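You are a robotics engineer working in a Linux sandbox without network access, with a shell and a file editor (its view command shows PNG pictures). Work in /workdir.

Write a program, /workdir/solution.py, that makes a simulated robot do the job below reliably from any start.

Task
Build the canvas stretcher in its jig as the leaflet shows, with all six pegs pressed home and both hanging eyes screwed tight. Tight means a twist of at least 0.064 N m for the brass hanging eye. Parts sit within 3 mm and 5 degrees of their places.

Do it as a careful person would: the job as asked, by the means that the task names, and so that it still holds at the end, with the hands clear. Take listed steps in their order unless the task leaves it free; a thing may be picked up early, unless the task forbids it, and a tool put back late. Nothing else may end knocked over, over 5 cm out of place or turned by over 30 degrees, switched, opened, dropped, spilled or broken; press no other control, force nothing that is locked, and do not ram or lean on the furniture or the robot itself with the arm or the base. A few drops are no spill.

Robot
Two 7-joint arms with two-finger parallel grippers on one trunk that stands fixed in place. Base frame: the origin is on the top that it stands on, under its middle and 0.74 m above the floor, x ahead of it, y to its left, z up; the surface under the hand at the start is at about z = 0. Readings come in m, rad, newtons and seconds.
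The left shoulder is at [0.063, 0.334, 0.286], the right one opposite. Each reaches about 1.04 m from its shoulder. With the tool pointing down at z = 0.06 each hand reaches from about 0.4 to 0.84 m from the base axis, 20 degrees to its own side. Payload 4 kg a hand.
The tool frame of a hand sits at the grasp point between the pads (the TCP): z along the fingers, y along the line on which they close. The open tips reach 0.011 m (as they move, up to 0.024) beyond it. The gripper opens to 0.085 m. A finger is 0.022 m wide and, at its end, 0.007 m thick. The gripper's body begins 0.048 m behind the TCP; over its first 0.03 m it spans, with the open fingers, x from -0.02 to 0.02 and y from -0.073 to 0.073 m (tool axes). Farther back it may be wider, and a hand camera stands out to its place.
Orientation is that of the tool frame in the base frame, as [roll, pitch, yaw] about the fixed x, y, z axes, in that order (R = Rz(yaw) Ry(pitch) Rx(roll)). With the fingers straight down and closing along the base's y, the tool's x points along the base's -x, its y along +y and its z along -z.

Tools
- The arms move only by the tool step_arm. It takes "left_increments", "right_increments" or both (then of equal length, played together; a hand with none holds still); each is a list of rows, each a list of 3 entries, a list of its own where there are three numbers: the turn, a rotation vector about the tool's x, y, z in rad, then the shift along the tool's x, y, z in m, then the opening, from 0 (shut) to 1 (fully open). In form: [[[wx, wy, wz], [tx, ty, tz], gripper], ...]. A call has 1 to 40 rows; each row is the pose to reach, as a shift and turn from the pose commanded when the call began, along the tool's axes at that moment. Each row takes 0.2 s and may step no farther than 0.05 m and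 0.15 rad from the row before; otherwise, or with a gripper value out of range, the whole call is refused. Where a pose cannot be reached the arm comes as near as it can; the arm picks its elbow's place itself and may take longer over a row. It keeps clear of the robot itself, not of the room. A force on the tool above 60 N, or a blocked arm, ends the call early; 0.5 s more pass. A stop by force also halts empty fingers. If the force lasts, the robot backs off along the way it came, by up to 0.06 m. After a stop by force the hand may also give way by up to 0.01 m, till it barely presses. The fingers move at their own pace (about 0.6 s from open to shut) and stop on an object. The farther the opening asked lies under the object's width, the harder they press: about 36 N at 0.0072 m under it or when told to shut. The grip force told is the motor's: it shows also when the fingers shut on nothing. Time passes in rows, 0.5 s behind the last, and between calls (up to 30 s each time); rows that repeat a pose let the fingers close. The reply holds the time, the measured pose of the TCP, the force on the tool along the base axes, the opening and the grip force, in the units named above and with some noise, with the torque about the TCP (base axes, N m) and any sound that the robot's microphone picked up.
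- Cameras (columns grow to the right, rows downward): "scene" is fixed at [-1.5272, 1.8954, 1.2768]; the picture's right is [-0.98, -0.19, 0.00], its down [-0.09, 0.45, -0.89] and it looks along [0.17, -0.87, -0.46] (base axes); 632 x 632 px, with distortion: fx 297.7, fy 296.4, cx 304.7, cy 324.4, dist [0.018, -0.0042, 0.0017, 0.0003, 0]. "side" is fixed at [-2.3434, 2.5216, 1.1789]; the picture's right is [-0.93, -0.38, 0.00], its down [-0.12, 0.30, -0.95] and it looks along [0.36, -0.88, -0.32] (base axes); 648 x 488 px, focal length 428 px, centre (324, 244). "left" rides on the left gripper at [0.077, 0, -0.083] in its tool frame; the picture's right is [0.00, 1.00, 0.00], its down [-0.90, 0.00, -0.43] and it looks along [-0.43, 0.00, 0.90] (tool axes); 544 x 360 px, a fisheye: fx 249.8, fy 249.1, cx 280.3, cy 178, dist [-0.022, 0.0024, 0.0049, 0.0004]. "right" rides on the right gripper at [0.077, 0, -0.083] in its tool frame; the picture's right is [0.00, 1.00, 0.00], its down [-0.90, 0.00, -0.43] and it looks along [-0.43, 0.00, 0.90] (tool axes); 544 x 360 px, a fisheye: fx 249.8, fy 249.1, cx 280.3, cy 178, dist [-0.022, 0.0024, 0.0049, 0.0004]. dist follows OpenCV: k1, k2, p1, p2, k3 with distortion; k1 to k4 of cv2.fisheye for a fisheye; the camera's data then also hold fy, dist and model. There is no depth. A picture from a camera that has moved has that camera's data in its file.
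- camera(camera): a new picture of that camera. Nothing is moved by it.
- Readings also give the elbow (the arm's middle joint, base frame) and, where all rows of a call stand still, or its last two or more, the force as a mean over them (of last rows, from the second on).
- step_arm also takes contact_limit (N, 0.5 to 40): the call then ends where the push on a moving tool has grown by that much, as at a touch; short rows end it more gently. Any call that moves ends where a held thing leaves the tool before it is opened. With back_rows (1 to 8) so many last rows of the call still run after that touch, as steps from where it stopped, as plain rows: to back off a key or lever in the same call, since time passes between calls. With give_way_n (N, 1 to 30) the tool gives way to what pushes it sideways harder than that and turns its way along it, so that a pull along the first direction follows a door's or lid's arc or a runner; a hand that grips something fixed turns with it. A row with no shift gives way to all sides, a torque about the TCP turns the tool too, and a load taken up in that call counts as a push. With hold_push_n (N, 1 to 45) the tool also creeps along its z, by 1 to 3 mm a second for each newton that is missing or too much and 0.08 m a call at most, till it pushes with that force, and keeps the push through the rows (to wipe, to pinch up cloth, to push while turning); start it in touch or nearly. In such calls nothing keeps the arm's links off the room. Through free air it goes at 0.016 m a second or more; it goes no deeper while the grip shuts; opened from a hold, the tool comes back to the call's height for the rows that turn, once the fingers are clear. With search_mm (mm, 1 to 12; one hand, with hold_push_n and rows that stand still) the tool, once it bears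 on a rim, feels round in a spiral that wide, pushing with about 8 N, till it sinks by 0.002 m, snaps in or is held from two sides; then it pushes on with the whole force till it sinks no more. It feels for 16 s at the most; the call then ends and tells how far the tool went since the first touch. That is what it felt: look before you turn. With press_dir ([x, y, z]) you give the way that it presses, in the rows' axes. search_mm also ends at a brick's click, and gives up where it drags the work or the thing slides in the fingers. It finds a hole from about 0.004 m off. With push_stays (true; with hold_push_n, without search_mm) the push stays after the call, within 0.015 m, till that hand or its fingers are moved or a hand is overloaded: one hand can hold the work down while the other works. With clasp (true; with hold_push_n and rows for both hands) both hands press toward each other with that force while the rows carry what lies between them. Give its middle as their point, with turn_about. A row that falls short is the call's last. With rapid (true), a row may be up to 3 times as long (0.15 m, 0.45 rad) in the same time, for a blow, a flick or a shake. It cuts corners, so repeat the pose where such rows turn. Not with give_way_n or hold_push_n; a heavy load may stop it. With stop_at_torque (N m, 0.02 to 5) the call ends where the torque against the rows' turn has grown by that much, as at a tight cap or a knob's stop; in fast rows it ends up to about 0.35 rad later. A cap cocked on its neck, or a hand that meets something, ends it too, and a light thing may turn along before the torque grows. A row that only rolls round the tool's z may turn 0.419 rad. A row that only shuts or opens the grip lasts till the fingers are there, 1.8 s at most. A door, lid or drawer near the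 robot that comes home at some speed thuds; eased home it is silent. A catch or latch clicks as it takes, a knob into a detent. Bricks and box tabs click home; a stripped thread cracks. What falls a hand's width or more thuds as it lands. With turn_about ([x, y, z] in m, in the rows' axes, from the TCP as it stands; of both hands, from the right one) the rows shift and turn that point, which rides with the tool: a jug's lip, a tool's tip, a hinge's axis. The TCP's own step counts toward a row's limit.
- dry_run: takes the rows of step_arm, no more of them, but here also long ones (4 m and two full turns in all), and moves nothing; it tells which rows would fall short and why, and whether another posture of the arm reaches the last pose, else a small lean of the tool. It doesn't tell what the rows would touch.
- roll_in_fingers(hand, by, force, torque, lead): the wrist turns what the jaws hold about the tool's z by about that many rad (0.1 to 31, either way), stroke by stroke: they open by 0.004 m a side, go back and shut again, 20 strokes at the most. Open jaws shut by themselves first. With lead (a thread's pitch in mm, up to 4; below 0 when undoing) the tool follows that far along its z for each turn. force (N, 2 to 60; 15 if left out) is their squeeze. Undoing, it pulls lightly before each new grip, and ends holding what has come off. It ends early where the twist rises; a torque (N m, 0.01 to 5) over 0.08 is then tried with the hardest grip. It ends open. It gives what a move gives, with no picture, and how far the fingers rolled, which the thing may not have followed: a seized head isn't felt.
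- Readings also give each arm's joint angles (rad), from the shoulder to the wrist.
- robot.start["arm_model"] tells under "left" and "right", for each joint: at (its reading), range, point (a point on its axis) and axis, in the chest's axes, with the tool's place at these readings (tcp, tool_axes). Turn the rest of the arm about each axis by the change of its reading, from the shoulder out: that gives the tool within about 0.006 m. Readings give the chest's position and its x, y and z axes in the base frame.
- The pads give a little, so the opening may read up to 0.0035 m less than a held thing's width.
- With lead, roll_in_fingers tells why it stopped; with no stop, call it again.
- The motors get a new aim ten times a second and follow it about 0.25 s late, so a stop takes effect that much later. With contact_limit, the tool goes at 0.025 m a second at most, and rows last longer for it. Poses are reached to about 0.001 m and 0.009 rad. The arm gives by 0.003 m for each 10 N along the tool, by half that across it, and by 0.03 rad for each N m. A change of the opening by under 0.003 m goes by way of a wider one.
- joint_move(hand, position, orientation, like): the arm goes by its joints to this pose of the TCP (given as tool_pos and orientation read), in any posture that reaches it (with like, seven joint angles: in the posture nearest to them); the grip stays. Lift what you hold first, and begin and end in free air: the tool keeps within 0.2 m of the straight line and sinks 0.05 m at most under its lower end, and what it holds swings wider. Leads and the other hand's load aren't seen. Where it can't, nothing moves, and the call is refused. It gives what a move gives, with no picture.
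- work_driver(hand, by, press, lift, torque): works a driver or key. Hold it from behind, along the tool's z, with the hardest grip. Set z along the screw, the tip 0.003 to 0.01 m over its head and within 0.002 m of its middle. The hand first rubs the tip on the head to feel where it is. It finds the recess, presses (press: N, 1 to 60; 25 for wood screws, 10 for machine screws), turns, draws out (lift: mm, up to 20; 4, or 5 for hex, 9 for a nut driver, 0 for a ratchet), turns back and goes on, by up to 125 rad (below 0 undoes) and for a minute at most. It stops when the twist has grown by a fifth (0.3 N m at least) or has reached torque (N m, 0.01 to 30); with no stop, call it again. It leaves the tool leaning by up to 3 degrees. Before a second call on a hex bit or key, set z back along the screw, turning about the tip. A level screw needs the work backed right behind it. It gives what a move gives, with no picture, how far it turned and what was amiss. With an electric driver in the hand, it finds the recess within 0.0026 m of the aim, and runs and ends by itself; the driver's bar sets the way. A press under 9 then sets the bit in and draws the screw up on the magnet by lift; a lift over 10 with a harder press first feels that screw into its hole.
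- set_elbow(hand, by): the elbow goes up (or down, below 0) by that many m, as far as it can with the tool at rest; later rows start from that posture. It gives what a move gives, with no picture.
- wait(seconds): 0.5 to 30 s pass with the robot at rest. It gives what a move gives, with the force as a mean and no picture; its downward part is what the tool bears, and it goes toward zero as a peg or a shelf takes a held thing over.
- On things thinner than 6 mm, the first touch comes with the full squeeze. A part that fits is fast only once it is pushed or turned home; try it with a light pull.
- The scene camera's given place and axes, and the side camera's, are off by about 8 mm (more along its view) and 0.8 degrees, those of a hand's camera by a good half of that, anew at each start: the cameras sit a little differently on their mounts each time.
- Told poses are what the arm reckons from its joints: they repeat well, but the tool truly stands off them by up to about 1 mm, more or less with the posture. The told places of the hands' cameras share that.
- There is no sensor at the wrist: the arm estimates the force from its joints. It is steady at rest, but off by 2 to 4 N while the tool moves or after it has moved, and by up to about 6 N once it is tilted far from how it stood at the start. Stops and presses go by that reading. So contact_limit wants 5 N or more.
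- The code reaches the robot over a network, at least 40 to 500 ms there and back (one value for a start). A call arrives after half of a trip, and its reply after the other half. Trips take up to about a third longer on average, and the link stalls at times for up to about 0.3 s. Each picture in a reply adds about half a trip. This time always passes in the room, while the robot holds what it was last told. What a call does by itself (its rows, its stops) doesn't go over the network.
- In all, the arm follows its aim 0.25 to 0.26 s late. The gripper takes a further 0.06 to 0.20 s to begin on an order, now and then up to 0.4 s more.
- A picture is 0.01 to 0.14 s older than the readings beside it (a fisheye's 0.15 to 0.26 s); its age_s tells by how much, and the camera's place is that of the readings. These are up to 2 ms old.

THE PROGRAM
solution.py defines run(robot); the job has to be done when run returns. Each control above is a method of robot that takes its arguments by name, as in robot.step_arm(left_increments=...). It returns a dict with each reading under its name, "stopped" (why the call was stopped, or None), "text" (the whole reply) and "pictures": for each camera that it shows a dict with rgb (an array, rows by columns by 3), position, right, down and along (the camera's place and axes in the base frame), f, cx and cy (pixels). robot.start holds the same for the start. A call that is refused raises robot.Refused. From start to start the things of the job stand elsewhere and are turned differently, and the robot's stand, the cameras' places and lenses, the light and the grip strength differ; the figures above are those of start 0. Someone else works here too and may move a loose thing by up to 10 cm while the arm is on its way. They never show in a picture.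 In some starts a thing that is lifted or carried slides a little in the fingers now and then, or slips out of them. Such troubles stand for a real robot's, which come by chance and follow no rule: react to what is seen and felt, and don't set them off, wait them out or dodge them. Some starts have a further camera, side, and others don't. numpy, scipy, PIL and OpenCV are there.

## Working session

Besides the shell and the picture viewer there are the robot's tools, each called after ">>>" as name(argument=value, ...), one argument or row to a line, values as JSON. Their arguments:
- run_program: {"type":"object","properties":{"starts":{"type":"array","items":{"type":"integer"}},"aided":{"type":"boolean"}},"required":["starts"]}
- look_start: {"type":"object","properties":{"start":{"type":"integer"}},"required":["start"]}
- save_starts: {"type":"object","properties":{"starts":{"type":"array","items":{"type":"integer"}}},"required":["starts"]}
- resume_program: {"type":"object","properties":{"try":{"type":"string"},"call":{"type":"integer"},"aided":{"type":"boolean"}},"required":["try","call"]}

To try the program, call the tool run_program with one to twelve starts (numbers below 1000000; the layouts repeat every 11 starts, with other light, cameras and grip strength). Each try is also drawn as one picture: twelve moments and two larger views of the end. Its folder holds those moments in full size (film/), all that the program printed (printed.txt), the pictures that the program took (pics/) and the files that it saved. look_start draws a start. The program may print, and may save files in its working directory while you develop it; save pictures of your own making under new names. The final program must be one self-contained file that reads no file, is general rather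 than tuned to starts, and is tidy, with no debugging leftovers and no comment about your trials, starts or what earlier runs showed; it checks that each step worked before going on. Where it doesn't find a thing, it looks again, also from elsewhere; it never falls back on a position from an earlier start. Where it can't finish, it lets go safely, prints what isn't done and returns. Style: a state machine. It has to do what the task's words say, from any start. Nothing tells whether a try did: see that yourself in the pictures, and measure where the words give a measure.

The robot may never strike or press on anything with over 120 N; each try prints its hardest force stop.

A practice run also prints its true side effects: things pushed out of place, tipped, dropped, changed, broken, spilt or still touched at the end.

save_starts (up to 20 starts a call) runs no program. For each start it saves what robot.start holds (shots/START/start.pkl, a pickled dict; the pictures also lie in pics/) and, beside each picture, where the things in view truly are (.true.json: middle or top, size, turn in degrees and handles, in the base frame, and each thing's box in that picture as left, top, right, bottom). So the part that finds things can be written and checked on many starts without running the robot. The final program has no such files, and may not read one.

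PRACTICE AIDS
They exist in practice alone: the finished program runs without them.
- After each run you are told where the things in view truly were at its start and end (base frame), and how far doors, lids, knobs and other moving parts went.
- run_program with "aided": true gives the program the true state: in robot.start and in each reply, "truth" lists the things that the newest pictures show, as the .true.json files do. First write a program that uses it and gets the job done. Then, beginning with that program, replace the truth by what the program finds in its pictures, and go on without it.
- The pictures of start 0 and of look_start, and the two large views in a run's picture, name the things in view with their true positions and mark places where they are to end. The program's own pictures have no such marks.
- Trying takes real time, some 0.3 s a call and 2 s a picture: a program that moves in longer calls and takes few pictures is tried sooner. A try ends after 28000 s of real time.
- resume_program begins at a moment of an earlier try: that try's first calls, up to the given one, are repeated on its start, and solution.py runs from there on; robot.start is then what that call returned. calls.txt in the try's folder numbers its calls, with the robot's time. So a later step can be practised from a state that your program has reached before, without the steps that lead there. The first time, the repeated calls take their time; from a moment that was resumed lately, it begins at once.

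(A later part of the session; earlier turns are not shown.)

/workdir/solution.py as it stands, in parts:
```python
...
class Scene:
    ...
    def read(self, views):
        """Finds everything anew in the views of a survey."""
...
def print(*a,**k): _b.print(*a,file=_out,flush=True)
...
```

```bash
cd /workdir && cat dev/s4_shapes.py dev/s5_finders.py
```

```text
# ------------------------------------------------------------------------------------- the parts

BAR_HEIGHT, PLATE_TOP, FENCE_TOP = 0.018, 0.017, 0.025
FRAME_TOP = PLATE_TOP + BAR_HEIGHT
SPAN_X, SPAN_Y = 0.0985, 0.1365
HOLE_RADIUS, PILOT_RADIUS = 0.005, 0.002


def edge(start, end, height, drop=0.0):
    """Samples of a level edge whose face lies on its left: rows of point, outward direction, and
    how far the wall below the edge drops if that wall has the face's colour."""
    start, end = np.array([*start, height]), np.array([*end, height])
    count = int(np.linalg.norm(end - start) / 0.009) + 2
    shares = (np.arange(count) + 1) / (count + 1)
    return np.c_[start + np.outer(shares, end - start), np.tile([*np.cross(unit(end - start), Z), drop], (count, 1))]


def rectangle(xs, ys, height, drop=0.0):
    corners = [(xs[0], ys[0]), (xs[1], ys[0]), (xs[1], ys[1]), (xs[0], ys[1])]
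    return np.vstack([edge(corners[i - 1], corners[i], height, drop) for i in range(4)])


def rim(x, y, height, radius):
    ring = np.array([compass(yaw) for yaw in np.arange(0, 360, 22.5) * DEG])
    return np.c_[[x, y, height] + radius * ring, -ring, np.zeros(len(ring))]


def framed(xs, ys, band):
    """A pattern for the coarse search: the material inside the rectangle, none in a band round it."""
    before, after = np.array([-band, -0.003]), np.array([0.003, band])
    return [(*xs, *ys, 1.0), (*(xs[0] + before), *ys, -0.15), (*(xs[1] + after), *ys, -0.15),
            (*xs, *(ys[0] + before), -0.3), (*xs, *(ys[1] + after), -0.3)]


@dataclass(eq=False)
class Kind:
    """The shape of a thing in its own axes."""
    name: str
    material: str
    solids: list = field(default_factory=list)      # x, y and z ranges of the boxes that hold it
    pattern: list = None                            # x range, y range and weight of patches, from above
    outline: np.ndarray = None                      # samples of its edges
    balls: np.ndarray = None                        # balls that fill it; a small part's tip is its origin
    hold: float = 0.0                               # how far from its tip a small part is gripped
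    width: float = 0.0                              # its width between the jaws

    @property
    def size(self):
        return np.ptp(self.solids[0], axis=1)


def bar_kind(name, length, width, holes, notches=()):
    x, y = length / 2, width / 2
    stops = [-x, *notches, x]
    heights = itertools.cycle([BAR_HEIGHT / 2, BAR_HEIGHT] if notches else [BAR_HEIGHT])
    spans = list(zip(stops, stops[1:], heights))
    edges = [edge((a, -y), (b, -y), z) for a, b, z in spans] + [edge((b, y), (a, y), z) for a, b, z in spans]
    edges += [edge((x, -y), (x, y), spans[0][2]), edge((-x, y), (-x, -y), spans[0][2])]
    edges += [rim(at, 0, spans[0][2], radius) for at, radius in holes]
    balls = grid(np.linspace(0.008 - x, x - 0.008, 14), (0.008 - y, y - 0.008), [BAR_HEIGHT / 2], [0.011])
    return Kind(name, "wood", [((-x, x), (-y, y), (0, BAR_HEIGHT))], framed((-x, x), (-y, y), 0.012),
                np.vstack(edges), balls, width=width)


def side_kind(bar, notches, toward):
    """The bar as it lies on its side, with its top toward +y and its notches toward +y or -y (toward: 1 or -1)."""
    x, y, top = bar.size[0] / 2, BAR_HEIGHT / 2, bar.width
    stops = [x, *notches[::-1], -x]
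    corners = [(-x, -y), (x, -y)] + [(at, i % 2 * y) for i, span in enumerate(zip(stops, stops[1:])) for at in span]
    outline = np.vstack([edge(corners[i - 1], corners[i], top) for i in range(len(corners))])
    balls = bar.balls[:, [0, 2, 1, 3]] + [0, -y, top / 2, 0]
    return Kind(bar.name + " on its side", "wood", [((-x, x), (-y, y), (0, top))], framed((-x, x), (-y, y), 0.012),
                outline * [1, toward, 1, 1, toward, 1, 1], balls, width=BAR_HEIGHT)


def jig_kind():
    fences = [((0.1153, 0.1288), (0.104, 0.1669)), ((0.06, 0.1288), (0.1534, 0.1669)),
              ((0.07, 0.0817), (0.0706, 0.095))]
    drop = FENCE_TOP - PLATE_TOP
    corner = [(0.1288, 0.104), (0.1153, 0.104), (0.1153, 0.1534), (0.06, 0.1534), (0.06, 0.1669)]
    quarter = np.vstack([rectangle(*fences[2], FENCE_TOP, drop)]
                        + [edge(b, a, FENCE_TOP, drop) for a, b in zip(corner, corner[1:])])
    signs = grid((-1, 1), (-1, 1))
    solids = [((-0.132, 0.132), (-0.17, 0.17), (0, PLATE_TOP))]
    solids += [(sx * np.array(xs), sy * np.array(ys), (0, FENCE_TOP)) for sx, sy in signs for xs, ys in fences]
    pattern = [(*sorted(xs), *sorted(ys), -0.04) for xs, ys, _ in solids[1:]]
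    pattern += [(*patch[:4], patch[4] if patch[4] > 0 else patch[4] / 2) for patch in framed(*solids[0][:2], 0.018)]
    return Kind("jig", "plate", solids, pattern, np.vstack([quarter * [sx, sy, 1, sx, sy, 1, 1] for sx, sy in signs]))


def peg_board_kind():
    block, top = ((-0.11, 0.11), (-0.05, 0.05)), 0.026
    holes = [rim(x, y, top, 0.0025 if x > 0.05 else 0.0055)
             for x in (-0.085, -0.035, 0.015, 0.085) for y in (-0.025, 0.025)]
    return Kind("peg board", "wood", [(*block, (0, top)), ((-0.12, 0.14), (-0.06, 0.19), (0, 0.006))],
                framed(*block, 0.015), np.vstack([rectangle(*block, top), *holes]))


def ring_of_balls(radius, height, ball, count):
    return [(*(radius * compass(yaw))[:2], height, ball) for yaw in np.arange(count) * 2 * np.pi / count]


def peg_kind():
    balls = [(0, 0, z, 0.00475) for z in np.arange(0.006, 0.018, 0.0028)] + ring_of_balls(0.0018, 0.0022, 0.0022, 6)
    for z, ball in ((0.018, 0.002), (0.0208, 0.003), (0.0237, 0.003), (0.0265, 0.002)):
        balls += ring_of_balls(0.008 - ball, z, ball, 14)
    return Kind("peg", "peg", [((-0.008, 0.008), (-0.008, 0.008), (0, 0.0285))],
                balls=np.array(balls + [(0, 0, 0.0223, 0.0062)]), hold=0.0223, width=0.016)


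def eye_kind():
    balls = [(0, 0, z, 0.0018) for z in np.arange(0.0018, 0.017, 0.0018)] + ring_of_balls(0.0035, 0.0145, 0.0015, 10)
    balls += [(x, 0, 0.027 + y, r) for x, y, _, r in ring_of_balls(0.0093, 0, 0.0017, 32)]
    return Kind("eye", "brass", [((-0.011, 0.011), (-0.003, 0.003), (0, 0.038))],
                balls=np.array(balls), hold=0.027, width=0.022)


END_HOLES = [(-SPAN_X, HOLE_RADIUS), (SPAN_X, HOLE_RADIUS)]
LONG_NOTCHES, SHORT_NOTCHES = (-0.1205, -0.012, 0.012, 0.1205), (-0.0825, 0.0825)
LONG_BAR = bar_kind("long bar", 0.305, 0.032, [(x, HOLE_RADIUS) for x in (-SPAN_Y, 0, SPAN_Y)], LONG_NOTCHES)
SHORT_BAR = bar_kind("short bar", 0.229, 0.032, END_HOLES + [(0, PILOT_RADIUS)])
BRACE = bar_kind("brace", 0.229, 0.024, END_HOLES)
ON_SIDE = {LONG_BAR: side_kind(LONG_BAR, LONG_NOTCHES, 1), SHORT_BAR: side_kind(SHORT_BAR, SHORT_NOTCHES, -1),
           BRACE: side_kind(BRACE, SHORT_NOTCHES, -1)}
JIG, PEG_BOARD, PEG, EYE = jig_kind(), peg_board_kind(), peg_kind(), eye_kind()
LEAFLET = Kind("leaflet", "paper", pattern=[(0, 0.018, -0.21, 0.21, 1), (-0.025, 0, -0.24, 0.24, -1),
                                            (0, 0.009, -0.24, -0.21, -0.1), (0, 0.009, 0.21, 0.24, -0.1)])


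@dataclass(eq=False)
class Thing:
    kind: Kind
    pose: np.ndarray
    quality: float = 1.0

    @property
    def boxes(self):
        return [slab(self.pose, *spans) for spans in self.kind.solids]

    @property
    def centre(self):
        return apply(self.pose, np.mean(self.kind.solids[0], 1))

    @property
    def balls(self):
        return np.c_[apply(self.pose, self.kind.balls[:, :3]), self.kind.balls[:, 3]]

    @property
    def bottom(self):
        return (self.balls @ [0, 0, 1, -1]).min()

    def carried(self, pose):
        """The thing in the base frame, if its own pose is given in the axes of this pose."""
        return Thing(self.kind, pose @ self.pose, self.quality)

# ------------------------------------------------------------------------------------- finding things

CELL = 0.003
BENCH = ((-0.03, -0.69), (0.75, 0.58))
HALF_TURN = np.arange(-90, 90, 2) * DEG


def springs(millimetres, degrees, anchor=np.eye(4)):
    """What holds a fit to its start: how far it may well shift along and turn about the axes of
    the anchor, which is a frame in the thing's own axes."""
    axes, origin = anchor[:3, :3].T, anchor[:3, 3]
    to_anchor = np.block([[axes, -axes @ np.cross(np.eye(3), origin)], [np.zeros((3, 3)), axes]])
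    return to_anchor * 2.5 / np.r_[np.multiply(millimetres, 0.001), np.multiply(degrees, DEG)][:, None]


FREE = springs((80, 80, 80), (45, 45, 45))
LYING = springs((80, 80, 80), (1.5, 45, 45))
ON_BENCH = springs((80, 80, 0.8), (0.15, 0.15, 45))
NUDGED = springs((4, 4, 5), (0.1, 0.1, 0.7))


def mosaic(views, material, height, covered=(), unseen=0.0):
    """The bench from above: from -0.5 to 0.5, how well the views agree that the material is at this height."""
    points = floor_points(*BENCH, height, CELL)
    total = weights = 0
    for view in views:
        weight = view.sample(view.free, points) * ramp(unit(view.eye - points)[..., 2], 0.45, 0.9) ** 2
        total, weights = total + weight * (view.sample(view.maps[material], points) - 0.5), weights + weight
    shares = (total + 0.002 * unseen) / (weights + 0.002)
    for box in covered:
        shares[box.distance(points) < 0.003] = -0.5
    return np.float32(shares)


def peaks(scores, spacing, least, count):
    """The cells of the highest local maxima."""
    cells, kept = np.argwhere((scores == maximum_filter(scores, spacing)) & (scores > least)), []
    for cell in cells[np.argsort(-scores[tuple(cells.T)])]:
        if len(kept) < count and all(np.abs(cell - other).max() > spacing / 2 for other in kept):
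            kept.append(cell)
    return kept


def rough_places(shares, kind, yaws, count, least=0.45):
    """Where the kind's pattern fits the mosaic best: level poses on the bench."""
    reach = int(np.linalg.norm(np.abs(kind.pattern)[:, :4].reshape(-1, 2, 2).max(2), axis=1).max() / CELL) + 1
    around = floor_points([-reach * CELL] * 2, [(reach + 0.5) * CELL] * 2, 0, CELL)
    scores = []
    for yaw in yaws:
        x, y, _ = (around @ turn(yaw * Z)[:3, :3]).transpose(2, 0, 1)
        patches = [(ramp(np.minimum.reduce([x - x0, x1 - x, y - y0, y1 - y]), -CELL / 2, CELL / 2), weight)
                   for x0, x1, y0, y1, weight in kind.pattern]
        kernel = sum(weight * patch / patch.sum() for patch, weight in patches)
        scores.append(cv2.filter2D(shares, -1, np.float32(kernel), borderType=cv2.BORDER_REPLICATE))
    turns = np.argmax(scores, 0)
    return [level(*(BENCH[0] + CELL * cell), 0, yaws[turns[tuple(cell)]])
            for cell in peaks(np.max(scores, 0), 9, least, count)]


def improve(pose, start, slopes, misses, stiffness):
    """One least squares step of the pose; the springs hold it to the start pose."""
    back = inverse(pose) @ start
    slopes = np.vstack([*slopes, stiffness])
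    misses = np.concatenate([*misses, stiffness @ np.r_[back[:3, 3], rotvec_of(back[:3, :3])]])
    step = np.linalg.lstsq(slopes, misses, rcond=None)[0]
    step /= max(1, np.linalg.norm(step[:3]) / 0.005, np.linalg.norm(step[3:]) / 0.25)
    return pose @ frame(step[:3]) @ turn(step[3:])


def edge_misses(view, outline, pose, shade, reach, boxes):
    """For the edge samples that the view shows: their index, how many pixels off the picture has
    the edge, the slopes of that, and how clear the edge is."""
    points, outward = outline[:, :3].copy(), outline[:, 3:6]
    sight = unit(apply(inverse(pose), view.eye) - points)
    points[:, 2] -= outline[:, 6] * ((sight * outward).sum(1) > 0)
    index = np.flatnonzero((sight[:, 2] > 0.35) & view.shows(apply(pose, points + 0.002 * outward), boxes)
                           & view.shows(apply(pose, points - 0.002 * outward)))
    if not len(index):
        return index, np.zeros(0), np.zeros((0, 6)), np.zeros(0)
    points, outward = points[index], outward[index]
    pixels, slopes = view.slopes(pose, points)
    tangent = unit(np.einsum("ni,nij->nj", np.cross(Z, outward), slopes[:, :3]))
    normal = tangent[:, ::-1] * [1, -1]
    scale = np.einsum("ni,nij,nj->n", outward, slopes[:, :3], normal)
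    normal *= np.sign(scale)[:, None]
    span = max(2.0, reach * np.median(np.abs(scale)))
    steps = np.arange(-np.ceil(span) - 1, np.ceil(span) + 1.1, 0.25)
    across = np.float32(pixels[:, None] + steps[:, None] * normal[:, None])
    profile = gaussian_filter1d(cv2.remap(view.maps[shade], across[..., 0], across[..., 1], cv2.INTER_LINEAR), 3, 1)
    fall, steps = profile[:, :-8] - profile[:, 8:], steps[4:-4]
    best = (fall * np.exp(-0.5 * (steps / span) ** 2)).argmax(1)
    steepest = fall[np.arange(len(fall)), best]
    near = np.maximum(fall - 0.6 * steepest[:, None], 0) * (np.abs(steps - steps[best, None]) < 1.6)
    misses = near @ steps / (near.sum(1) + 1e-9)
    return index, misses, np.einsum("nij,nj->ni", slopes, normal), ramp(steepest, 0.02, 0.12)


def fit_edges(views, outline, start, stiffness, shade, reach=0.006, boxes=()):
    """The pose near the start at which the outline lies on the edges in the views, and for each
    sample the share of the views showing it that agree (NaN if none shows it)."""
    pose = start
    for reach in reach * np.array([1, 1, 0.7, 0.5, 0.3, 0.2, 0.2]):
        found = [edge_misses(view, outline, pose, shade, reach, boxes) for view in views]
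        index, misses, slopes, clear = (np.concatenate(column) for column in zip(*found))
        weights = np.sqrt(clear / (1 + (misses / max(0.6, 500 * reach)) ** 2))
        pose = improve(pose, start, [slopes * weights[:, None]], [misses * weights], stiffness)
    agree = np.bincount(index, (np.abs(misses) < 1.2) & (clear > 0.3), len(outline))
    shown = np.bincount(index, minlength=len(outline))
    return pose, np.where(shown, agree / np.maximum(shown, 1), np.nan)


def fit_thing(views, kind, start, stiffness=FREE, least_shown=0.5, shade="bright", **options):
    """The thing as fitted to the views; its quality is the share of its outline that they confirm."""
    pose, agreement = fit_edges(views, kind.outline, start, stiffness, "green" if kind is JIG else shade, **options)
    return Thing(kind, pose, np.nansum(agreement) / max(np.isfinite(agreement).sum(), least_shown * len(agreement)))


def best_of(things, least):
    best = max(things, key=lambda thing: thing.quality, default=None)
    return best if best and best.quality >= least else None


def find_leaflet(views):
    """The middle of the leaflet's lower edge, x toward the wall."""
    places = rough_places(mosaic(views, "paper", 0.003), LEAFLET, np.arange(-20, 21, 2) * DEG, 1, 0.5)
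    return places[0] if places else None


def find_jig(views, last_seen=None, boxes=()):
    places = rough_places(mosaic(views, "plate", PLATE_TOP), JIG, HALF_TURN, 4, 0.15)
    fits = [fit_thing(views, JIG, pose, ON_BENCH, reach=0.008) for pose in places]
    if last_seen:
        fits.append(fit_thing(views, JIG, last_seen.pose, ON_BENCH, boxes=boxes))
    return best_of(fits, 0.5)


def find_peg_board(views, covered):
    places = rough_places(mosaic(views, "wood", 0.026, covered), PEG_BOARD, HALF_TURN, 2)
    fits = [fit_thing(views, PEG_BOARD, pose @ turn(half * Z), ON_BENCH) for pose in places for half in (0, np.pi)]
    return best_of(fits, 0.6)


def overlap(a, b):
    spine = a.centre + np.outer(np.linspace(-0.4, 0.4, 9) * a.kind.size[0], a.pose[:3, 0])
    return (b.boxes[0].distance(spine) < 0.004).mean() > 0.4


def find_bars(views, covered, kinds, height, tilts, stages):
    """Fits of bars of these kinds with their middle at about this height. Each fit starts from one of
    the tilts (rotation vectors in degrees) and goes through the stages (stiffness and reach)."""
    shares = mosaic(views, "wood", height + 0.003, covered)
    bars = []
    for kind in kinds:
        for pose, tilt in itertools.product(rough_places(shares, kind, HALF_TURN, 12, 0.3), tilts):
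            bar = Thing(kind, raised(pose, height) @ turn(tilt * DEG) @ frame(-kind.size[2] / 2 * Z))
            if not any(other.quality > 0.93 and overlap(bar, other) for other in bars):
                for stiffness, reach in stages:
                    bar = fit_thing(views, kind, bar.pose, stiffness, 0.8, reach=reach)
                bars.append(bar)
    return bars


def distinct(bars):
    """Of fits that overlap the best one, if it is good enough."""
    found = []
    for bar in sorted(bars, key=lambda bar: -bar.quality):
        if bar.quality > 0.65 and not any(overlap(bar, other) for other in found):
            found.append(bar)
    return found


def window(view, point, reach):
    """The pixels (rows by columns by 2) of the picture within reach of the point."""
    half = int(reach * view.focal[0] / np.linalg.norm(point - view.eye)) + 3
    steps = np.arange(-half, half + 1)
    return np.float32(np.dstack(np.meshgrid(steps, steps)) + np.round(view.project(point)))


def crop(image, pixels):
    return cv2.remap(image, pixels[..., 0], pixels[..., 1], cv2.INTER_NEAREST)


def silhouette(view, balls, pixels):
    """How many pixels outside the image of the balls each pixel lies, and which ball is nearest."""
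    centres = view.project(balls[:, :3]).astype(np.float32)
    radii = balls[:, 3] * view.focal[0] / np.linalg.norm(balls[:, :3] - view.eye, axis=1)
    outside = np.hypot(pixels[..., :1] - centres[:, 0], pixels[..., 1:] - centres[:, 1]) - np.float32(radii)
    return outside.min(-1), outside.argmin(-1)


def contrast(outside, scale, weights=1.0):
    """Weights that compare a silhouette with a band round it; scale is in pixels per metre."""
    inside = ramp(outside, 0.5, -0.5) * weights
    band = ramp(outside, 1, 2) * (outside < 2 + 0.003 * scale) * weights
    return np.float32(inside / (inside.sum() + 1) - band / (band.sum() + 1))


def resting_attitudes(kind):
    """Ways in which a small part may stand or lie, each with its middle at the origin."""
    if kind is PEG:
        tilts = [(0 * X, 1, 360), (180 * X, 1, 360), (45 * X, 8, 360), (88 * X, 18, 360)]
    else:
        tilts = [(0 * X, 6, 180), (92 * X, 24, 360)] + [(tilt * axis, 12, 360) for tilt in (55, 130) for axis in (X, Y)]
    return [turn(yaw * Z) @ turn(tilt * DEG) @ frame(-kind.size[2] / 2 * Z)
            for tilt, count, span in tilts for yaw in np.arange(count) * span * DEG / count]


def rough_parts(views, kind, spot, reach, count):
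    """The poses near the spot at which the part's silhouette suits the views best."""
    across = np.arange(-reach, reach + 1e-6, 0.002)
    places = grid(spot[0] + across, spot[1] + across, np.arange(0.004, 0.056, 0.0025))
    attitudes = resting_attitudes(kind)
    scores = np.zeros((len(attitudes), len(places)))
    for view in views:
        small = window(view, spot, kind.size[2] / 2 + 0.006)
        large = window(view, spot, kind.size[2] / 2 + reach + 0.035)
        shares = crop(view.maps[kind.material], large)
        lookup = np.float32(view.project(places) - view.project(spot) + len(large) // 2).reshape(len(across), -1, 2)
        for score, attitude in zip(scores, attitudes):
            outside, _ = silhouette(view, Thing(kind, moved(attitude, spot)).balls, small)
            response = cv2.filter2D(shares, -1, contrast(outside, view.focal[0] / np.linalg.norm(spot - view.eye)))
            score += cv2.remap(response, lookup[..., 0], lookup[..., 1], cv2.INTER_LINEAR).ravel()
    return [moved(attitudes[i], places[scores[i].argmax()]) for i in np.argsort(-scores.max(1))[:count]]


def silhouette_misses(view, part, blur, boxes):
    """Slopes and misses of the pixels along the part's outline, and how well the view confirms it."""
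    balls, pixels = part.balls, window(view, part.centre, part.kind.size[2] / 2 + 0.008)
    fronts = balls[:, :3] + balls[:, 3:] * unit(view.eye - balls[:, :3])
    shown = np.flatnonzero(~view.hidden(fronts, boxes))
    if len(shown) < len(balls) / 4:
        return np.zeros((0, 6)), np.zeros(0), np.nan
    outside, nearest = silhouette(view, balls[shown], pixels)
    nearest = shown[nearest]
    depths = np.linalg.norm(fronts - view.eye, axis=1)[nearest, None]
    usable = crop(view.free, pixels) * ~view.hidden(view.eye + depths * view.rays(pixels), boxes)
    shares = crop(view.maps[part.kind.material], pixels)
    quality = (contrast(outside, view.focal[0] / depths.mean(), usable) * shares).sum()
    rim = (np.abs(outside) < 3 * blur) & (usable > 0)
    centres, slopes = view.slopes(part.pose, part.kind.balls[:, :3])
    expected = 1 / (1 + np.exp(1.7 * outside[rim] / blur))
    misses = cv2.GaussianBlur(shares, (0, 0), 0.8 * blur)[rim] - expected
    trust = np.where(misses > 0, 1 / np.sqrt(1 + (misses / 0.4) ** 2), 1)
    swell = trust * 1.7 / blur * expected * (1 - expected)
    slopes = swell[:, None] * np.einsum("nij,nj->ni", slopes[nearest[rim]], unit(pixels[rim] - centres[nearest[rim]]))
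    both = np.c_[slopes, trust * misses]
    both -= np.outer(swell, swell @ both) / (swell @ swell + 1e-9)     # a fatter or thinner image tells nothing
    return both[:, :6], both[:, 6], quality if usable[outside < 0].mean() > 0.3 else np.nan


def fit_part(views, kind, start, stiffness=FREE, boxes=()):
    """The small part as fitted to the views; its quality is how well it stands out in them."""
    pose, covers = start, [view.in_front_of(Thing(kind, start).centre, 0.025, boxes) for view in views]
    for blur in (2, 2, 1.4, 1.4, 1, 1, 1, 1):
        slopes, misses, qualities = zip(*[silhouette_misses(view, Thing(kind, pose), blur, cover)
                                          for view, cover in zip(views, covers)])
        pose = improve(pose, start, slopes, misses, stiffness)
    return Thing(kind, pose, np.nansum(qualities) / max(np.isfinite(qualities).sum(), min(2, len(views))))


def find_part(views, kind, spot, boxes, reach=0.012):
    """The part of this kind near the spot, from the four views that show it nearest."""
    views = [view for view in views if view.shows(spot[None] + 0.008 * Z, boxes)[0]]
    views = sorted(views, key=lambda view: np.linalg.norm(view.eye - spot) / unit(view.eye - spot)[2])[:4]
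    if len(views) < 2:
        return None
    fits = [fit_part(views, kind, pose, boxes=boxes) for pose in rough_parts(views, kind, spot, reach, 3)]
    return best_of([fit for fit in fits if fit.bottom > -0.005], 0.0)


def part_spots(views, kind, covered, count):
    """Places where something has the colour of this kind of part."""
    heights, blur = np.array([0.006, 0.018, 0.03, 0.042]), kind.size[0] / 3 / CELL
    layers = np.array([cv2.GaussianBlur(mosaic(views, kind.material, height, covered, -0.5), (0, 0), blur)
                       for height in heights]) + 0.5
    return [np.r_[BENCH[0] + CELL * cell, heights[layers[:, cell[0], cell[1]].argmax()]]
            for cell in peaks(layers.max(0), 9, 0.12, count)]
```

```bash
cd /workdir && cat dev/s7_grasps.py; cat dev/build.py dev/cap.py
```

```text
# ------------------------------------------------------------------------------------- grasps

HOVER = 0.05            # how far above a grasp the hand looks at it
ABOVE_SEAT = 0.085      # how far above its seat a bar is looked at
ABOVE_HOLE = 0.022      # how far above the frame a small part's tip is looked at
TOUCH = 0.002           # finger tips may come down on what is under them, so they are checked this much higher
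DRAG = 0.04             # how far a thing is dragged that cannot be gripped where it lies
RELEASE = 0.011         # how much wider than a thing the jaws open to let it go
LYING_HEIGHT = {PEG: 0.008, EYE: 0.003}     # of the place where a lying part is gripped
LYING_TILT = 97 * DEG                       # of an eye, which rests on its ring and its collar
EYE_SLANT = 35 * DEG                        # an eye that slants more from the fingers gives way as it goes in
LEANS = np.arange(-60, 61, 10) * DEG        # of the tool, about the line on which its jaws close
TIPPED = 50 * DEG                           # a bar on its side that is tipped so far falls upright
FULL_TURN = np.arange(-180, 180, 30) * DEG
DOWN = turn(np.pi * Y)


@dataclass(eq=False)
class Grasp:
    thing: Thing
    pose: np.ndarray                # of the tool, as the jaws shut
    width: float                    # between the shut jaws
    gap: float                      # between the jaws on their way down
    cost: float
    posture: np.ndarray = None      # of the arm, hovering above the thing
    seat: Thing = None              # where the thing goes; None if it has to be laid aside first

    @property
    def held(self):
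        return self.thing.carried(inverse(self.pose))


def tight(clearance, scale=0.0025):
    """The cost of passing so closely."""
    costs = 1.5 * np.exp(-np.maximum(clearance, 0) / scale) + 3 * (clearance < 0.0012)
    return np.where(clearance > 0.0004, costs, np.inf)


def awkward(spots, arm):
    """How far the spots lie from where this arm or its twin, whichever is nearer, is most nimble."""
    return np.abs(np.linalg.norm(np.abs(spots) - np.abs(arm.chain.foot), axis=1) - 0.47)


def bar_grasps(bar):
    """Tool poses across the bar, beside its middle so that the camera sees that, and their costs."""
    top = bar.kind.size[2]
    heights = top - np.array([min(0.013, bar.centre[2] + top / 2 - 0.0075), 0.008]) + tip_reach(bar.kind.width)
    options = grid((-0.06, -0.045, -0.027, 0, 0.027, 0.045, 0.06), (0, np.pi))
    poses = np.array([[bar.pose @ level(x, 0, height, yaw) @ DOWN for height in heights] for x, yaw in options])
    camera_side = np.sign(options[:, :1] * np.cos(options[:, 1:]))
    return poses, 30 * np.abs(np.abs(options[:, :1]) - 0.027) - 0.1 * camera_side + [0, 2.5]


def pad_grasps(contacts, jaw_axes, width, floor):
    """Tool poses (attitudes by places on the pads) whose pads close on the contacts, with the
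    finger tips no lower than the floor, and their costs."""
    attitudes = np.array([along(contacts.mean(0), jaws[2] * jaws - Z, jaws) @ turn(lean * Y)
                          for jaws in jaw_axes for lean in LEANS]).reshape(-1, 4, 4)
    pads = grid(np.arange(-0.012, 0.0121, 0.0015), (0.007, 0.004, 0.002, 0, -0.002))
    poses = attitudes[:, None] @ np.array([frame((x, 0, bite - tip_reach(width))) for x, bite in pads])
    poses[..., 2, 3] = np.maximum(poses[..., 2, 3], floor - (poses[..., 2, :3] @ finger_points(width).T).min(-1))
    on_pads = (contacts - poses[..., None, :3, 3]) @ poses[..., :3, :3]
    margins = np.minimum(FINGER_HALF_WIDTH - np.abs(on_pads[..., 0]), tip_reach(width) - on_pads[..., 2])
    costs = (4 * np.exp(-np.maximum(margins, 0) / 0.0022).mean(-1) + 0.6 * (1 + poses[..., 2, 2])
             + 1.5 * np.abs(poses[..., 2, 1]))
    return poses, np.where((margins > 0.0015).mean(-1) > 0.6, costs, np.inf)


def lies_flat(part):
    """Whether it is an eye that lies with its ring about level."""
    return part.kind is EYE and abs(part.pose[2, 1]) > np.cos(17 * DEG)


def askew(held):
    """Whether it is an eye that has to be righted in the fingers before it can go in."""
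    return held.kind is EYE and angle(held.pose[:3, 2], -Z) > EYE_SLANT


def cross_grasps(part, direct):
    """Grasps on a peg's head or across an eye's ring; direct ones leave the shank free to go in."""
    kind, axis = part.kind, part.pose[:3, 2]
    if kind is PEG:
        normal, first, spread = axis, unit(np.cross(axis, Z + 1e-6 * X)), (-0.004, 0, 0.004)
    else:
        normal, first, spread = Z if lies_flat(part) else part.pose[:3, 1], part.pose[:3, 0], (0,)
    jaw_axes = [apply(turn(spin * normal), first) for spin in np.arange(0, 360, 15) * DEG]
    poses, costs = pad_grasps(apply(part.pose, np.outer(np.add(kind.hold, spread), Z)),
                              [jaws for jaws in jaw_axes if abs(jaws[2]) < 0.5 and abs(jaws @ axis) < 0.75],
                              kind.width, part.bottom)
    corners = grid((-FINGER_HALF_WIDTH, FINGER_HALF_WIDTH), (-kind.width, kind.width), [tip_reach(kind.width)], [1])
    on_part = inverse(part.pose) @ poses
    corners = on_part[..., :3, :] @ corners.T
    slant = np.arccos(np.clip(-on_part[..., 2, 2], -1, 1))
    shank_free, skew = corners[..., 2, :].min(-1) > SET_IN[kind] + 0.0005, np.abs(on_part[..., 2, 1])
    off_middle = np.abs(((kind.hold * Z - on_part[..., :3, 3]) * on_part[..., :3, 0]).sum(-1))
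    if not direct:
        overhang = (unit(on_part[..., None, :2, 2]) @ corners[..., :2, :]).max((-2, -1)) - LYING_HEIGHT[kind]
        off_square = np.abs(slant - np.pi / 2)
        costs += np.where(off_square < 65 * DEG, off_square ** 2 + 200 * np.maximum(overhang, 0), np.inf)
    elif kind is PEG:
        camera_low = np.maximum(-on_part[..., 2, 0] - 0.35, 0)
        costs += np.where(shank_free & (slant < 80 * DEG), slant ** 2 + 4 * camera_low, np.inf)
    else:
        can_be_righted = (on_part[..., 2, 0] > 0) & (skew < 0.2) & (slant < 110 * DEG)
        costs += np.where((off_middle < 0.007) & np.where(slant > EYE_SLANT, can_be_righted, shank_free),
                          2 * np.minimum(slant, EYE_SLANT) ** 2, np.inf)
    return poses, costs + 1.5 * skew + 400 * (kind is EYE) * np.maximum(off_middle - 0.004, 0)


def lengthwise_grasps(part):
    """Grasps on both ends of a lying part."""
    axis, length = part.pose[:3, 2], part.kind.size[2]
    contacts = apply(part.pose, np.outer((0.002, part.kind.hold), Z))
    contacts[:, 2] = part.centre[2] - abs(axis[2]) * length / 2 + 0.001
    jaw_axes = [compass(heading(axis) + yaw * DEG) for yaw in (0, 180, -12, 12, 168, 192) if abs(axis[2]) < 0.3]
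    poses, costs = pad_grasps(contacts, jaw_axes, length, part.bottom)
    off_middle = ((part.centre - poses[..., :3, 3]) * poses[..., :3, 1]).sum(-1)
    poses[..., :3, 3] += off_middle[..., None] * poses[..., :3, 1]
    return poses, costs + 2 * np.abs(poses[..., :3, 0] @ axis)


def resting(scene, part):
    """The part as it has to stand or lie on something flat, and a box for what it rests on."""
    _, normal, axis = part.pose[:3, :3].T
    if abs(axis[2]) > np.cos((22 if part.kind is PEG else 12) * DEG):
        axis = np.sign(axis[2]) * Z
    elif lies_flat(part):
        axis, normal = compass(heading(axis)) + np.cos(LYING_TILT) * Z, Z
    part = Thing(part.kind, along(part.centre, axis, normal) @ frame(-part.kind.size[2] / 2 * Z), part.quality)
    sunk = 0 if scene.in_board(part) else np.clip(-scene.gap_under(part), 0, 0.004)
    part.pose = raised(part.pose, max(sunk, -part.bottom))
    floor = max(0, part.bottom - 0.001)
    return part, slab(frame(part.centre * [1, 1, 0]), (-0.05, 0.05), (-0.05, 0.05), (-0.01, floor))


def load_of(held):
    """A few balls that stand for the held thing."""
    if held.kind in SHANK:
        return np.c_[apply(held.pose, np.outer((0.005, 0.014, held.kind.hold), Z)), (0.005, 0.006, held.kind.width / 2)]
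    return held.balls


def seat_goals(scene, held, seat):
    """Tool poses that put the held thing at its seat (a small part with its tip on the hole), and
    their costs: the camera should have the frame in view."""
    place = scene.place(seat).pose
    if held.kind not in SHANK:
        return np.array([place @ turn(yaw * Z) @ inverse(held.pose) for yaw in (0, np.pi)]), np.zeros(2)
    mouths = np.array([place @ level(0, 0, SHANK[held.kind], yaw * DEG) for yaw in range(0, 360, 20)])
    goals = mouths @ inverse(held.pose)
    inward = unit((scene.jig.pose - place)[:2, 3])
    return goals, 0.4 * (held.kind is PEG) * (1 - unit(goals[:, :2, 0]) @ inward)


def release_poses(held, width):
    """Tool poses that bring the held thing down on the origin till it or a finger touches, and their
    costs: how far a small part has yet to fall. A bar on its side is tipped so that it falls upright."""
    if held.kind not in SHANK:
        tool = turn(TIPPED * held.carried(DOWN).pose[:3, 0]) @ DOWN
        bar = held.carried(tool)
        lowest = np.r_[bar.boxes[0].corners(), apply(tool, finger_points(width + RELEASE))][:, 2].min()
        return np.array([moved(tool, -np.r_[bar.centre[:2], lowest])]), np.zeros(1)
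    tools, falls = [], []
    for lean in LEANS:
        tool = turn(lean * Y) @ DOWN
        part = held.carried(tool)
        lowest = min(part.bottom, apply(tool, finger_points(width))[:, 2].min())
        stands = held.kind is PEG and part.pose[2, 2] > np.cos(6 * DEG)
        tools.append(moved(tool, -np.r_[part.centre[:2], lowest]))
        falls.append(part.bottom - lowest if stands else part.centre[2] - lowest - LYING_HEIGHT[held.kind])
    return np.array(tools), 300 * np.array(falls) + 0.5 * np.abs(LEANS)


def aside_goals(scene, arm, held, width, start):
    """Tool poses that lay the held thing on a free spot of the bench near the start, and their costs."""
    spots, boxes = floor_points((0.2, -0.6), (0.66, 0.5), 0, 0.03).reshape(-1, 3), scene.boxes() + scene.leaflet_cover()
    cramped = np.maximum(0.08 + held.kind.size.max() / 4 - np.min([box.distance(spots) for box in boxes], 0), 0)
    ways = np.linalg.norm(spots - start, axis=1) + 8 * cramped + 2 * awkward(spots, arm)
    tools, falls = release_poses(held, width)
    leans = {*np.argsort(falls)[:2], len(tools) // 2}
    spot, lean, yaws = np.int32(grid(np.argsort(ways)[:4], leans, range(0, 360, 45))).T
    goals = np.array([level(*at, yaw * DEG) for at, yaw in zip(spots[spot], yaws)]) @ tools[lean]
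    head_outward = ((goals @ held.pose)[:, :3, 2] * unit(spots[spot] - arm.chain.foot)).sum(1)
    load = load_of(held)
    room = box_clearance(place_balls(goals, load), load[:, 3], boxes + POLE)
    return goals, ways[spot] + falls[lean] + tight(room - 0.005, 0.01) + 2 * (held.kind is PEG) * (1 + head_outward)


def carry_goals(scene, planner, held, width, seat, start):
    """Where the tool may take the held thing, at its seat or else at a free spot: the poses above
    it, their costs, and the lowest poses there."""
    if seat:
        goals, costs = seat_goals(scene, held, seat)
        lowest = raised(goals, -SET_IN.get(held.kind, 0))
        # A bar waits beside its seat, where it does not hide the seat's fences.
        beside = (scene.jig.centre - scene.place(seat).centre) * [0.7, 0.7, 0]
        hover = ABOVE_HOLE * Z if held.kind in SHANK else ABOVE_SEAT * Z + beside
    else:
        goals, costs = aside_goals(scene, planner.arm, held, width, start)
        hover, lowest = HOVER * Z, goals
    costs = costs + tight(planner.hand_clearance(raised(lowest, TOUCH), (width, width + RELEASE)), 0.004)
    fitting = np.isfinite(costs)
    return moved(goals[fitting], hover), costs[fitting], lowest[fitting]


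def in_line(held):
    """The held eye, turned about the line between the pads till it points along the fingers."""
    return Thing(EYE, along(apply(held.pose, EYE.hold * Z), -Z, X) @ frame(-EYE.hold * Z))


def righting_paths(jig_pose, held):
    """Paths of the tool that turn an eye, gripped lying, in line with the fingers: its tip rests on
    a side of the brace while its ring is brought over the tip, then the hand comes upright."""
    slant, ring = angle(held.pose[:3, 2], -Z), apply(held.pose, EYE.hold * Z)
    tilt, lean = min(slant, 50 * DEG), max(slant - 50 * DEG, 0)
    stages = [(0.005, 0.03, tilt, lean), (0.005, -0.004, tilt, lean)]
    stages += [(0, -0.004 * share, tilt * share, lean) for share in (1, 2 / 3, 1 / 3, 0)]
    stages += [(0, 0, 0, lean / 2), (0, 0, 0, 0), (0.005, 0, 0, 0), (0.005, 0.03, 0, 0)]
    path = np.array([frame((-back, 0, up)) @ turn(-tilt * Y) @ frame(EYE.hold * Z) @ turn((tilt + lean) * Y)
                     for back, up, tilt, lean in stages]) @ DOWN @ frame(-ring)
    return np.array([jig_pose @ level(x, side * (BRACE.width / 2 + 0.0018), FRAME_TOP - 0.008, -side * np.pi / 2) @ path
                     for side in (-1, 1) for x in (0, -0.04, 0.04)])


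def righting_way(scene, planner, held):
    """Which of the righting paths is the best, its first pose and the posture there; or None."""
    paths = righting_paths(scene.jig.pose, held)
    postures, costs = planner.postures(paths[:, 0], paths[:, -2])
    costs += [tight(planner.hand_clearance(path, [EYE.width]).min()) for path in paths]
    best = costs.argmin()
    return (best, paths[best, 0], postures[best]) if np.isfinite(costs[best]) else None


def fitting_grasps(planner, thing, poses, costs, width, spares):
    """For each attitude, the cheapest of its grasps that the hand has room for and the arm can reach."""
    fits, usable = np.full((len(spares), *costs.shape), np.inf), np.isfinite(costs)
    for fit, spare in zip(fits, spares if usable.any() else ()):
        room = planner.hand_clearance(raised(poses[usable], TOUCH), (width, width + spare))
        fit[usable] = costs[usable] + tight(room) + tight(spare / 2)
    grasps = []
    for attitude in np.flatnonzero(np.isfinite(fits).any((0, 2))):
        spare, pad = np.unravel_index(fits[:, attitude].argmin(), fits[:, attitude].shape)
        grasps.append(Grasp(thing, poses[attitude, pad], width, width + spares[spare], fits[spare, attitude, pad]))
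    if grasps:
        tools = np.array([grasp.pose for grasp in grasps])
        for grasp, posture, cost in zip(grasps, *planner.postures(raised(tools, HOVER), tools, count=6)):
            grasp.posture, grasp.cost = posture, grasp.cost + cost
    return [grasp for grasp in grasps if np.isfinite(grasp.cost)]


def plan_grasp(scene, arm, other, thing, direct, failed=()):
    """The best grasp with which this arm can bring the thing to a seat (direct) or lay it aside, or
    None. It keeps away from the tool poses of grasps that failed."""
    kind, boxes = thing.kind, scene.boxes(thing)
    if kind in SHANK:
        thing, floor = resting(scene, thing)
        planner = Planner(arm, other, boxes + [floor], kind.width + 0.014)
        grasps = fitting_grasps(planner, thing, *cross_grasps(thing, direct), kind.width, (0.014, 0.008))
        if not direct:
            grasps += fitting_grasps(planner, thing, *lengthwise_grasps(thing), kind.size[2], (0.012, 0.007))
    else:
        planner = Planner(arm, other, boxes, kind.width + 0.02)
        grasps = fitting_grasps(planner, thing, *bar_grasps(thing), kind.width, (0.02, 0.013, 0.009, 0.006))
    for grasp, pose in itertools.product(grasps, failed):
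        grasp.cost += 2 * np.exp(-distance(grasp.pose, pose) / 0.03 - swing_between(grasp.pose, pose) / 0.4)
    complete = []
    for grasp in sorted(grasps, key=lambda grasp: grasp.cost)[:12]:
        carrying = Planner(arm, other, boxes, grasp.width, load_of(grasp.held))
        righted = direct and askew(grasp.held)
        if righted and not righting_way(scene, carrying, grasp.held):
            continue
        held = in_line(grasp.held) if righted else grasp.held
        for seat in scene.free_seats(kind) if direct else [None]:
            hovers, costs, ends = carry_goals(scene, carrying, held, grasp.width, seat, thing.centre)
            cost = np.min(costs + carrying.postures(hovers, ends, grasp.posture, count=6)[1], initial=np.inf)
            if np.isfinite(cost):
                grasp.seat, grasp.cost = seat, grasp.cost + cost
                complete.append(grasp)
                break
        if len(complete) == 4:
            break
    return min(complete, key=lambda grasp: grasp.cost, default=None)


def plan_drag(scene, planner, thing):
    """The level shift that gives the thing most room, the tool poses that set the shut finger tips
    on its top for that (behind the top of a peg, which may roll), and their costs."""
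    balls, ways = thing.balls, DRAG * np.array([compass(yaw) for yaw in FULL_TURN])
    walls = [box for box in planner.boxes + scene.leaflet_cover() + POLE if box.top > thing.bottom + 0.005]
    room = sum(np.minimum(box_clearance(balls[:, :3] + share * ways[:, None], balls[:, 3], walls), 0.03)
               for share in (0.2, 0.6, 1))
    way = ways[np.argmax(room - 0.2 * awkward(thing.centre + ways, planner.arm))]
    tops = balls[:, :3] + balls[:, 3:] * Z
    top = tops[tops[:, 2].argmax()] if thing.kind in SHANK else apply(thing.pose, thing.kind.size[2] * Z)
    options = grid(FULL_TURN, (0, -0.5, 0.5, -1, 1), (0, 0.004, 0.008, 0.012))
    poses = np.array([level(*(top - behind * unit(way)), yaw) @ turn(lean * Y)
                      @ frame((-np.sign(lean) * FINGER_HALF_WIDTH, 0, tip_reach(0))) @ DOWN
                      for yaw, lean, behind in options])
    leans, leading = np.abs(options[:, 1]), (place_balls(poses, finger_points(0)[:16]) - top) @ unit(way)
    room = np.min([planner.hand_clearance(moved(poses, shift), [0]) for shift in (0 * way, way)], 0)
    costs = leans + tight(room) + 150 * (np.maximum(leading.max(1) + 0.004, 0) if thing.kind is PEG else options[:, 2])
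    return way, poses[np.isfinite(costs)], costs[np.isfinite(costs)]
#!/usr/bin/env python3
"""build.py [final | experiment.py]"""
import sys,glob
src=''.join(open(f).read() for f in sorted(glob.glob('/workdir/dev/s[0-9]_*.py')))
open('/workdir/dev/lib.py','w').write(src)
if len(sys.argv)>1 and sys.argv[1]=='lib': sys.exit()
if len(sys.argv)>1 and sys.argv[1]=='final': src=src.rstrip()+'\n'
else:
    for f in sys.argv[1:]: src+='\n'+open(f).read()
    src+='\n'+open('/workdir/dev/proxy.py').read()
compile(src,'solution.py','exec')
open('/workdir/solution.py','w').write(src)
# ---- development: ends a try that loops
_note=Job.note
def _note2(self,t):
    _note(self,t)
    if self.hands.arm.readings['time_s']>2600: self.setbacks=99
Job.note=_note2
```

```bash
cd /workdir && python3 dev/build.py final && awk 'length>120' solution.py | wc -l && wc -l solution.py && grep -nE "open\(|pickle|truth|debug|TODO|start [0-9]|trial" solution.py; python3 -m pyflakes solution.py 2>/dev/null; python3 - <<'E'
import re
s=open('/workdir/solution.py').read()
print([m.start() for m in re.finditer(r'\n\n\n\n',s)])
print(re.findall(r'.*\n\n# -----.*',s)[:12])
E
```

```text
0
2306 solution.py
[24567]
['from scipy.spatial.transform import Rotation\n\n# ------------------------------------------------------------------------------------- geometry', '\n\n# ------------------------------------------------------------------------------------- the arms', '\n\n# ------------------------------------------------------------------------------------- pictures', '\n\n# ------------------------------------------------------------------------------------- the parts', '        return Thing(self.kind, pose @ self.pose, self.quality)\n\n# -------------------------------------------------------------------------------------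 finding things', '\n\n# ------------------------------------------------------------------------------------- the scene', '\n\n# ------------------------------------------------------------------------------------- grasps', '\n\n# ------------------------------------------------------------------------------------- looking and carrying', '\n\n# ------------------------------------------------------------------------------------- the job']
```

```bash
cd /workdir && python3 - <<'E'
import glob,re
for f in sorted(glob.glob('dev/s[0-9]_*.py')):
    s=open(f).read()
    t=s.strip('\n')+'\n'
    if not f.endswith('s1_geometry.py'): t='\n\n'+t
    open(f,'w').write(t)
E
python3 dev/build.py final && python3 - <<'E'
import re
s=open('/workdir/solution.py').read()
print([m.start() for m in re.finditer(r'\n\n\n\n',s)], len(re.findall(r'\n\n\n# -----',s)), len(re.findall(r'# -----',s)))
E
cp solution.py /tmp/solution_031_final.py; md5sum solution.py
```

```text
[] 8 9
cc9537e36dbcc5773d7fe59737e7f586  solution.py
```

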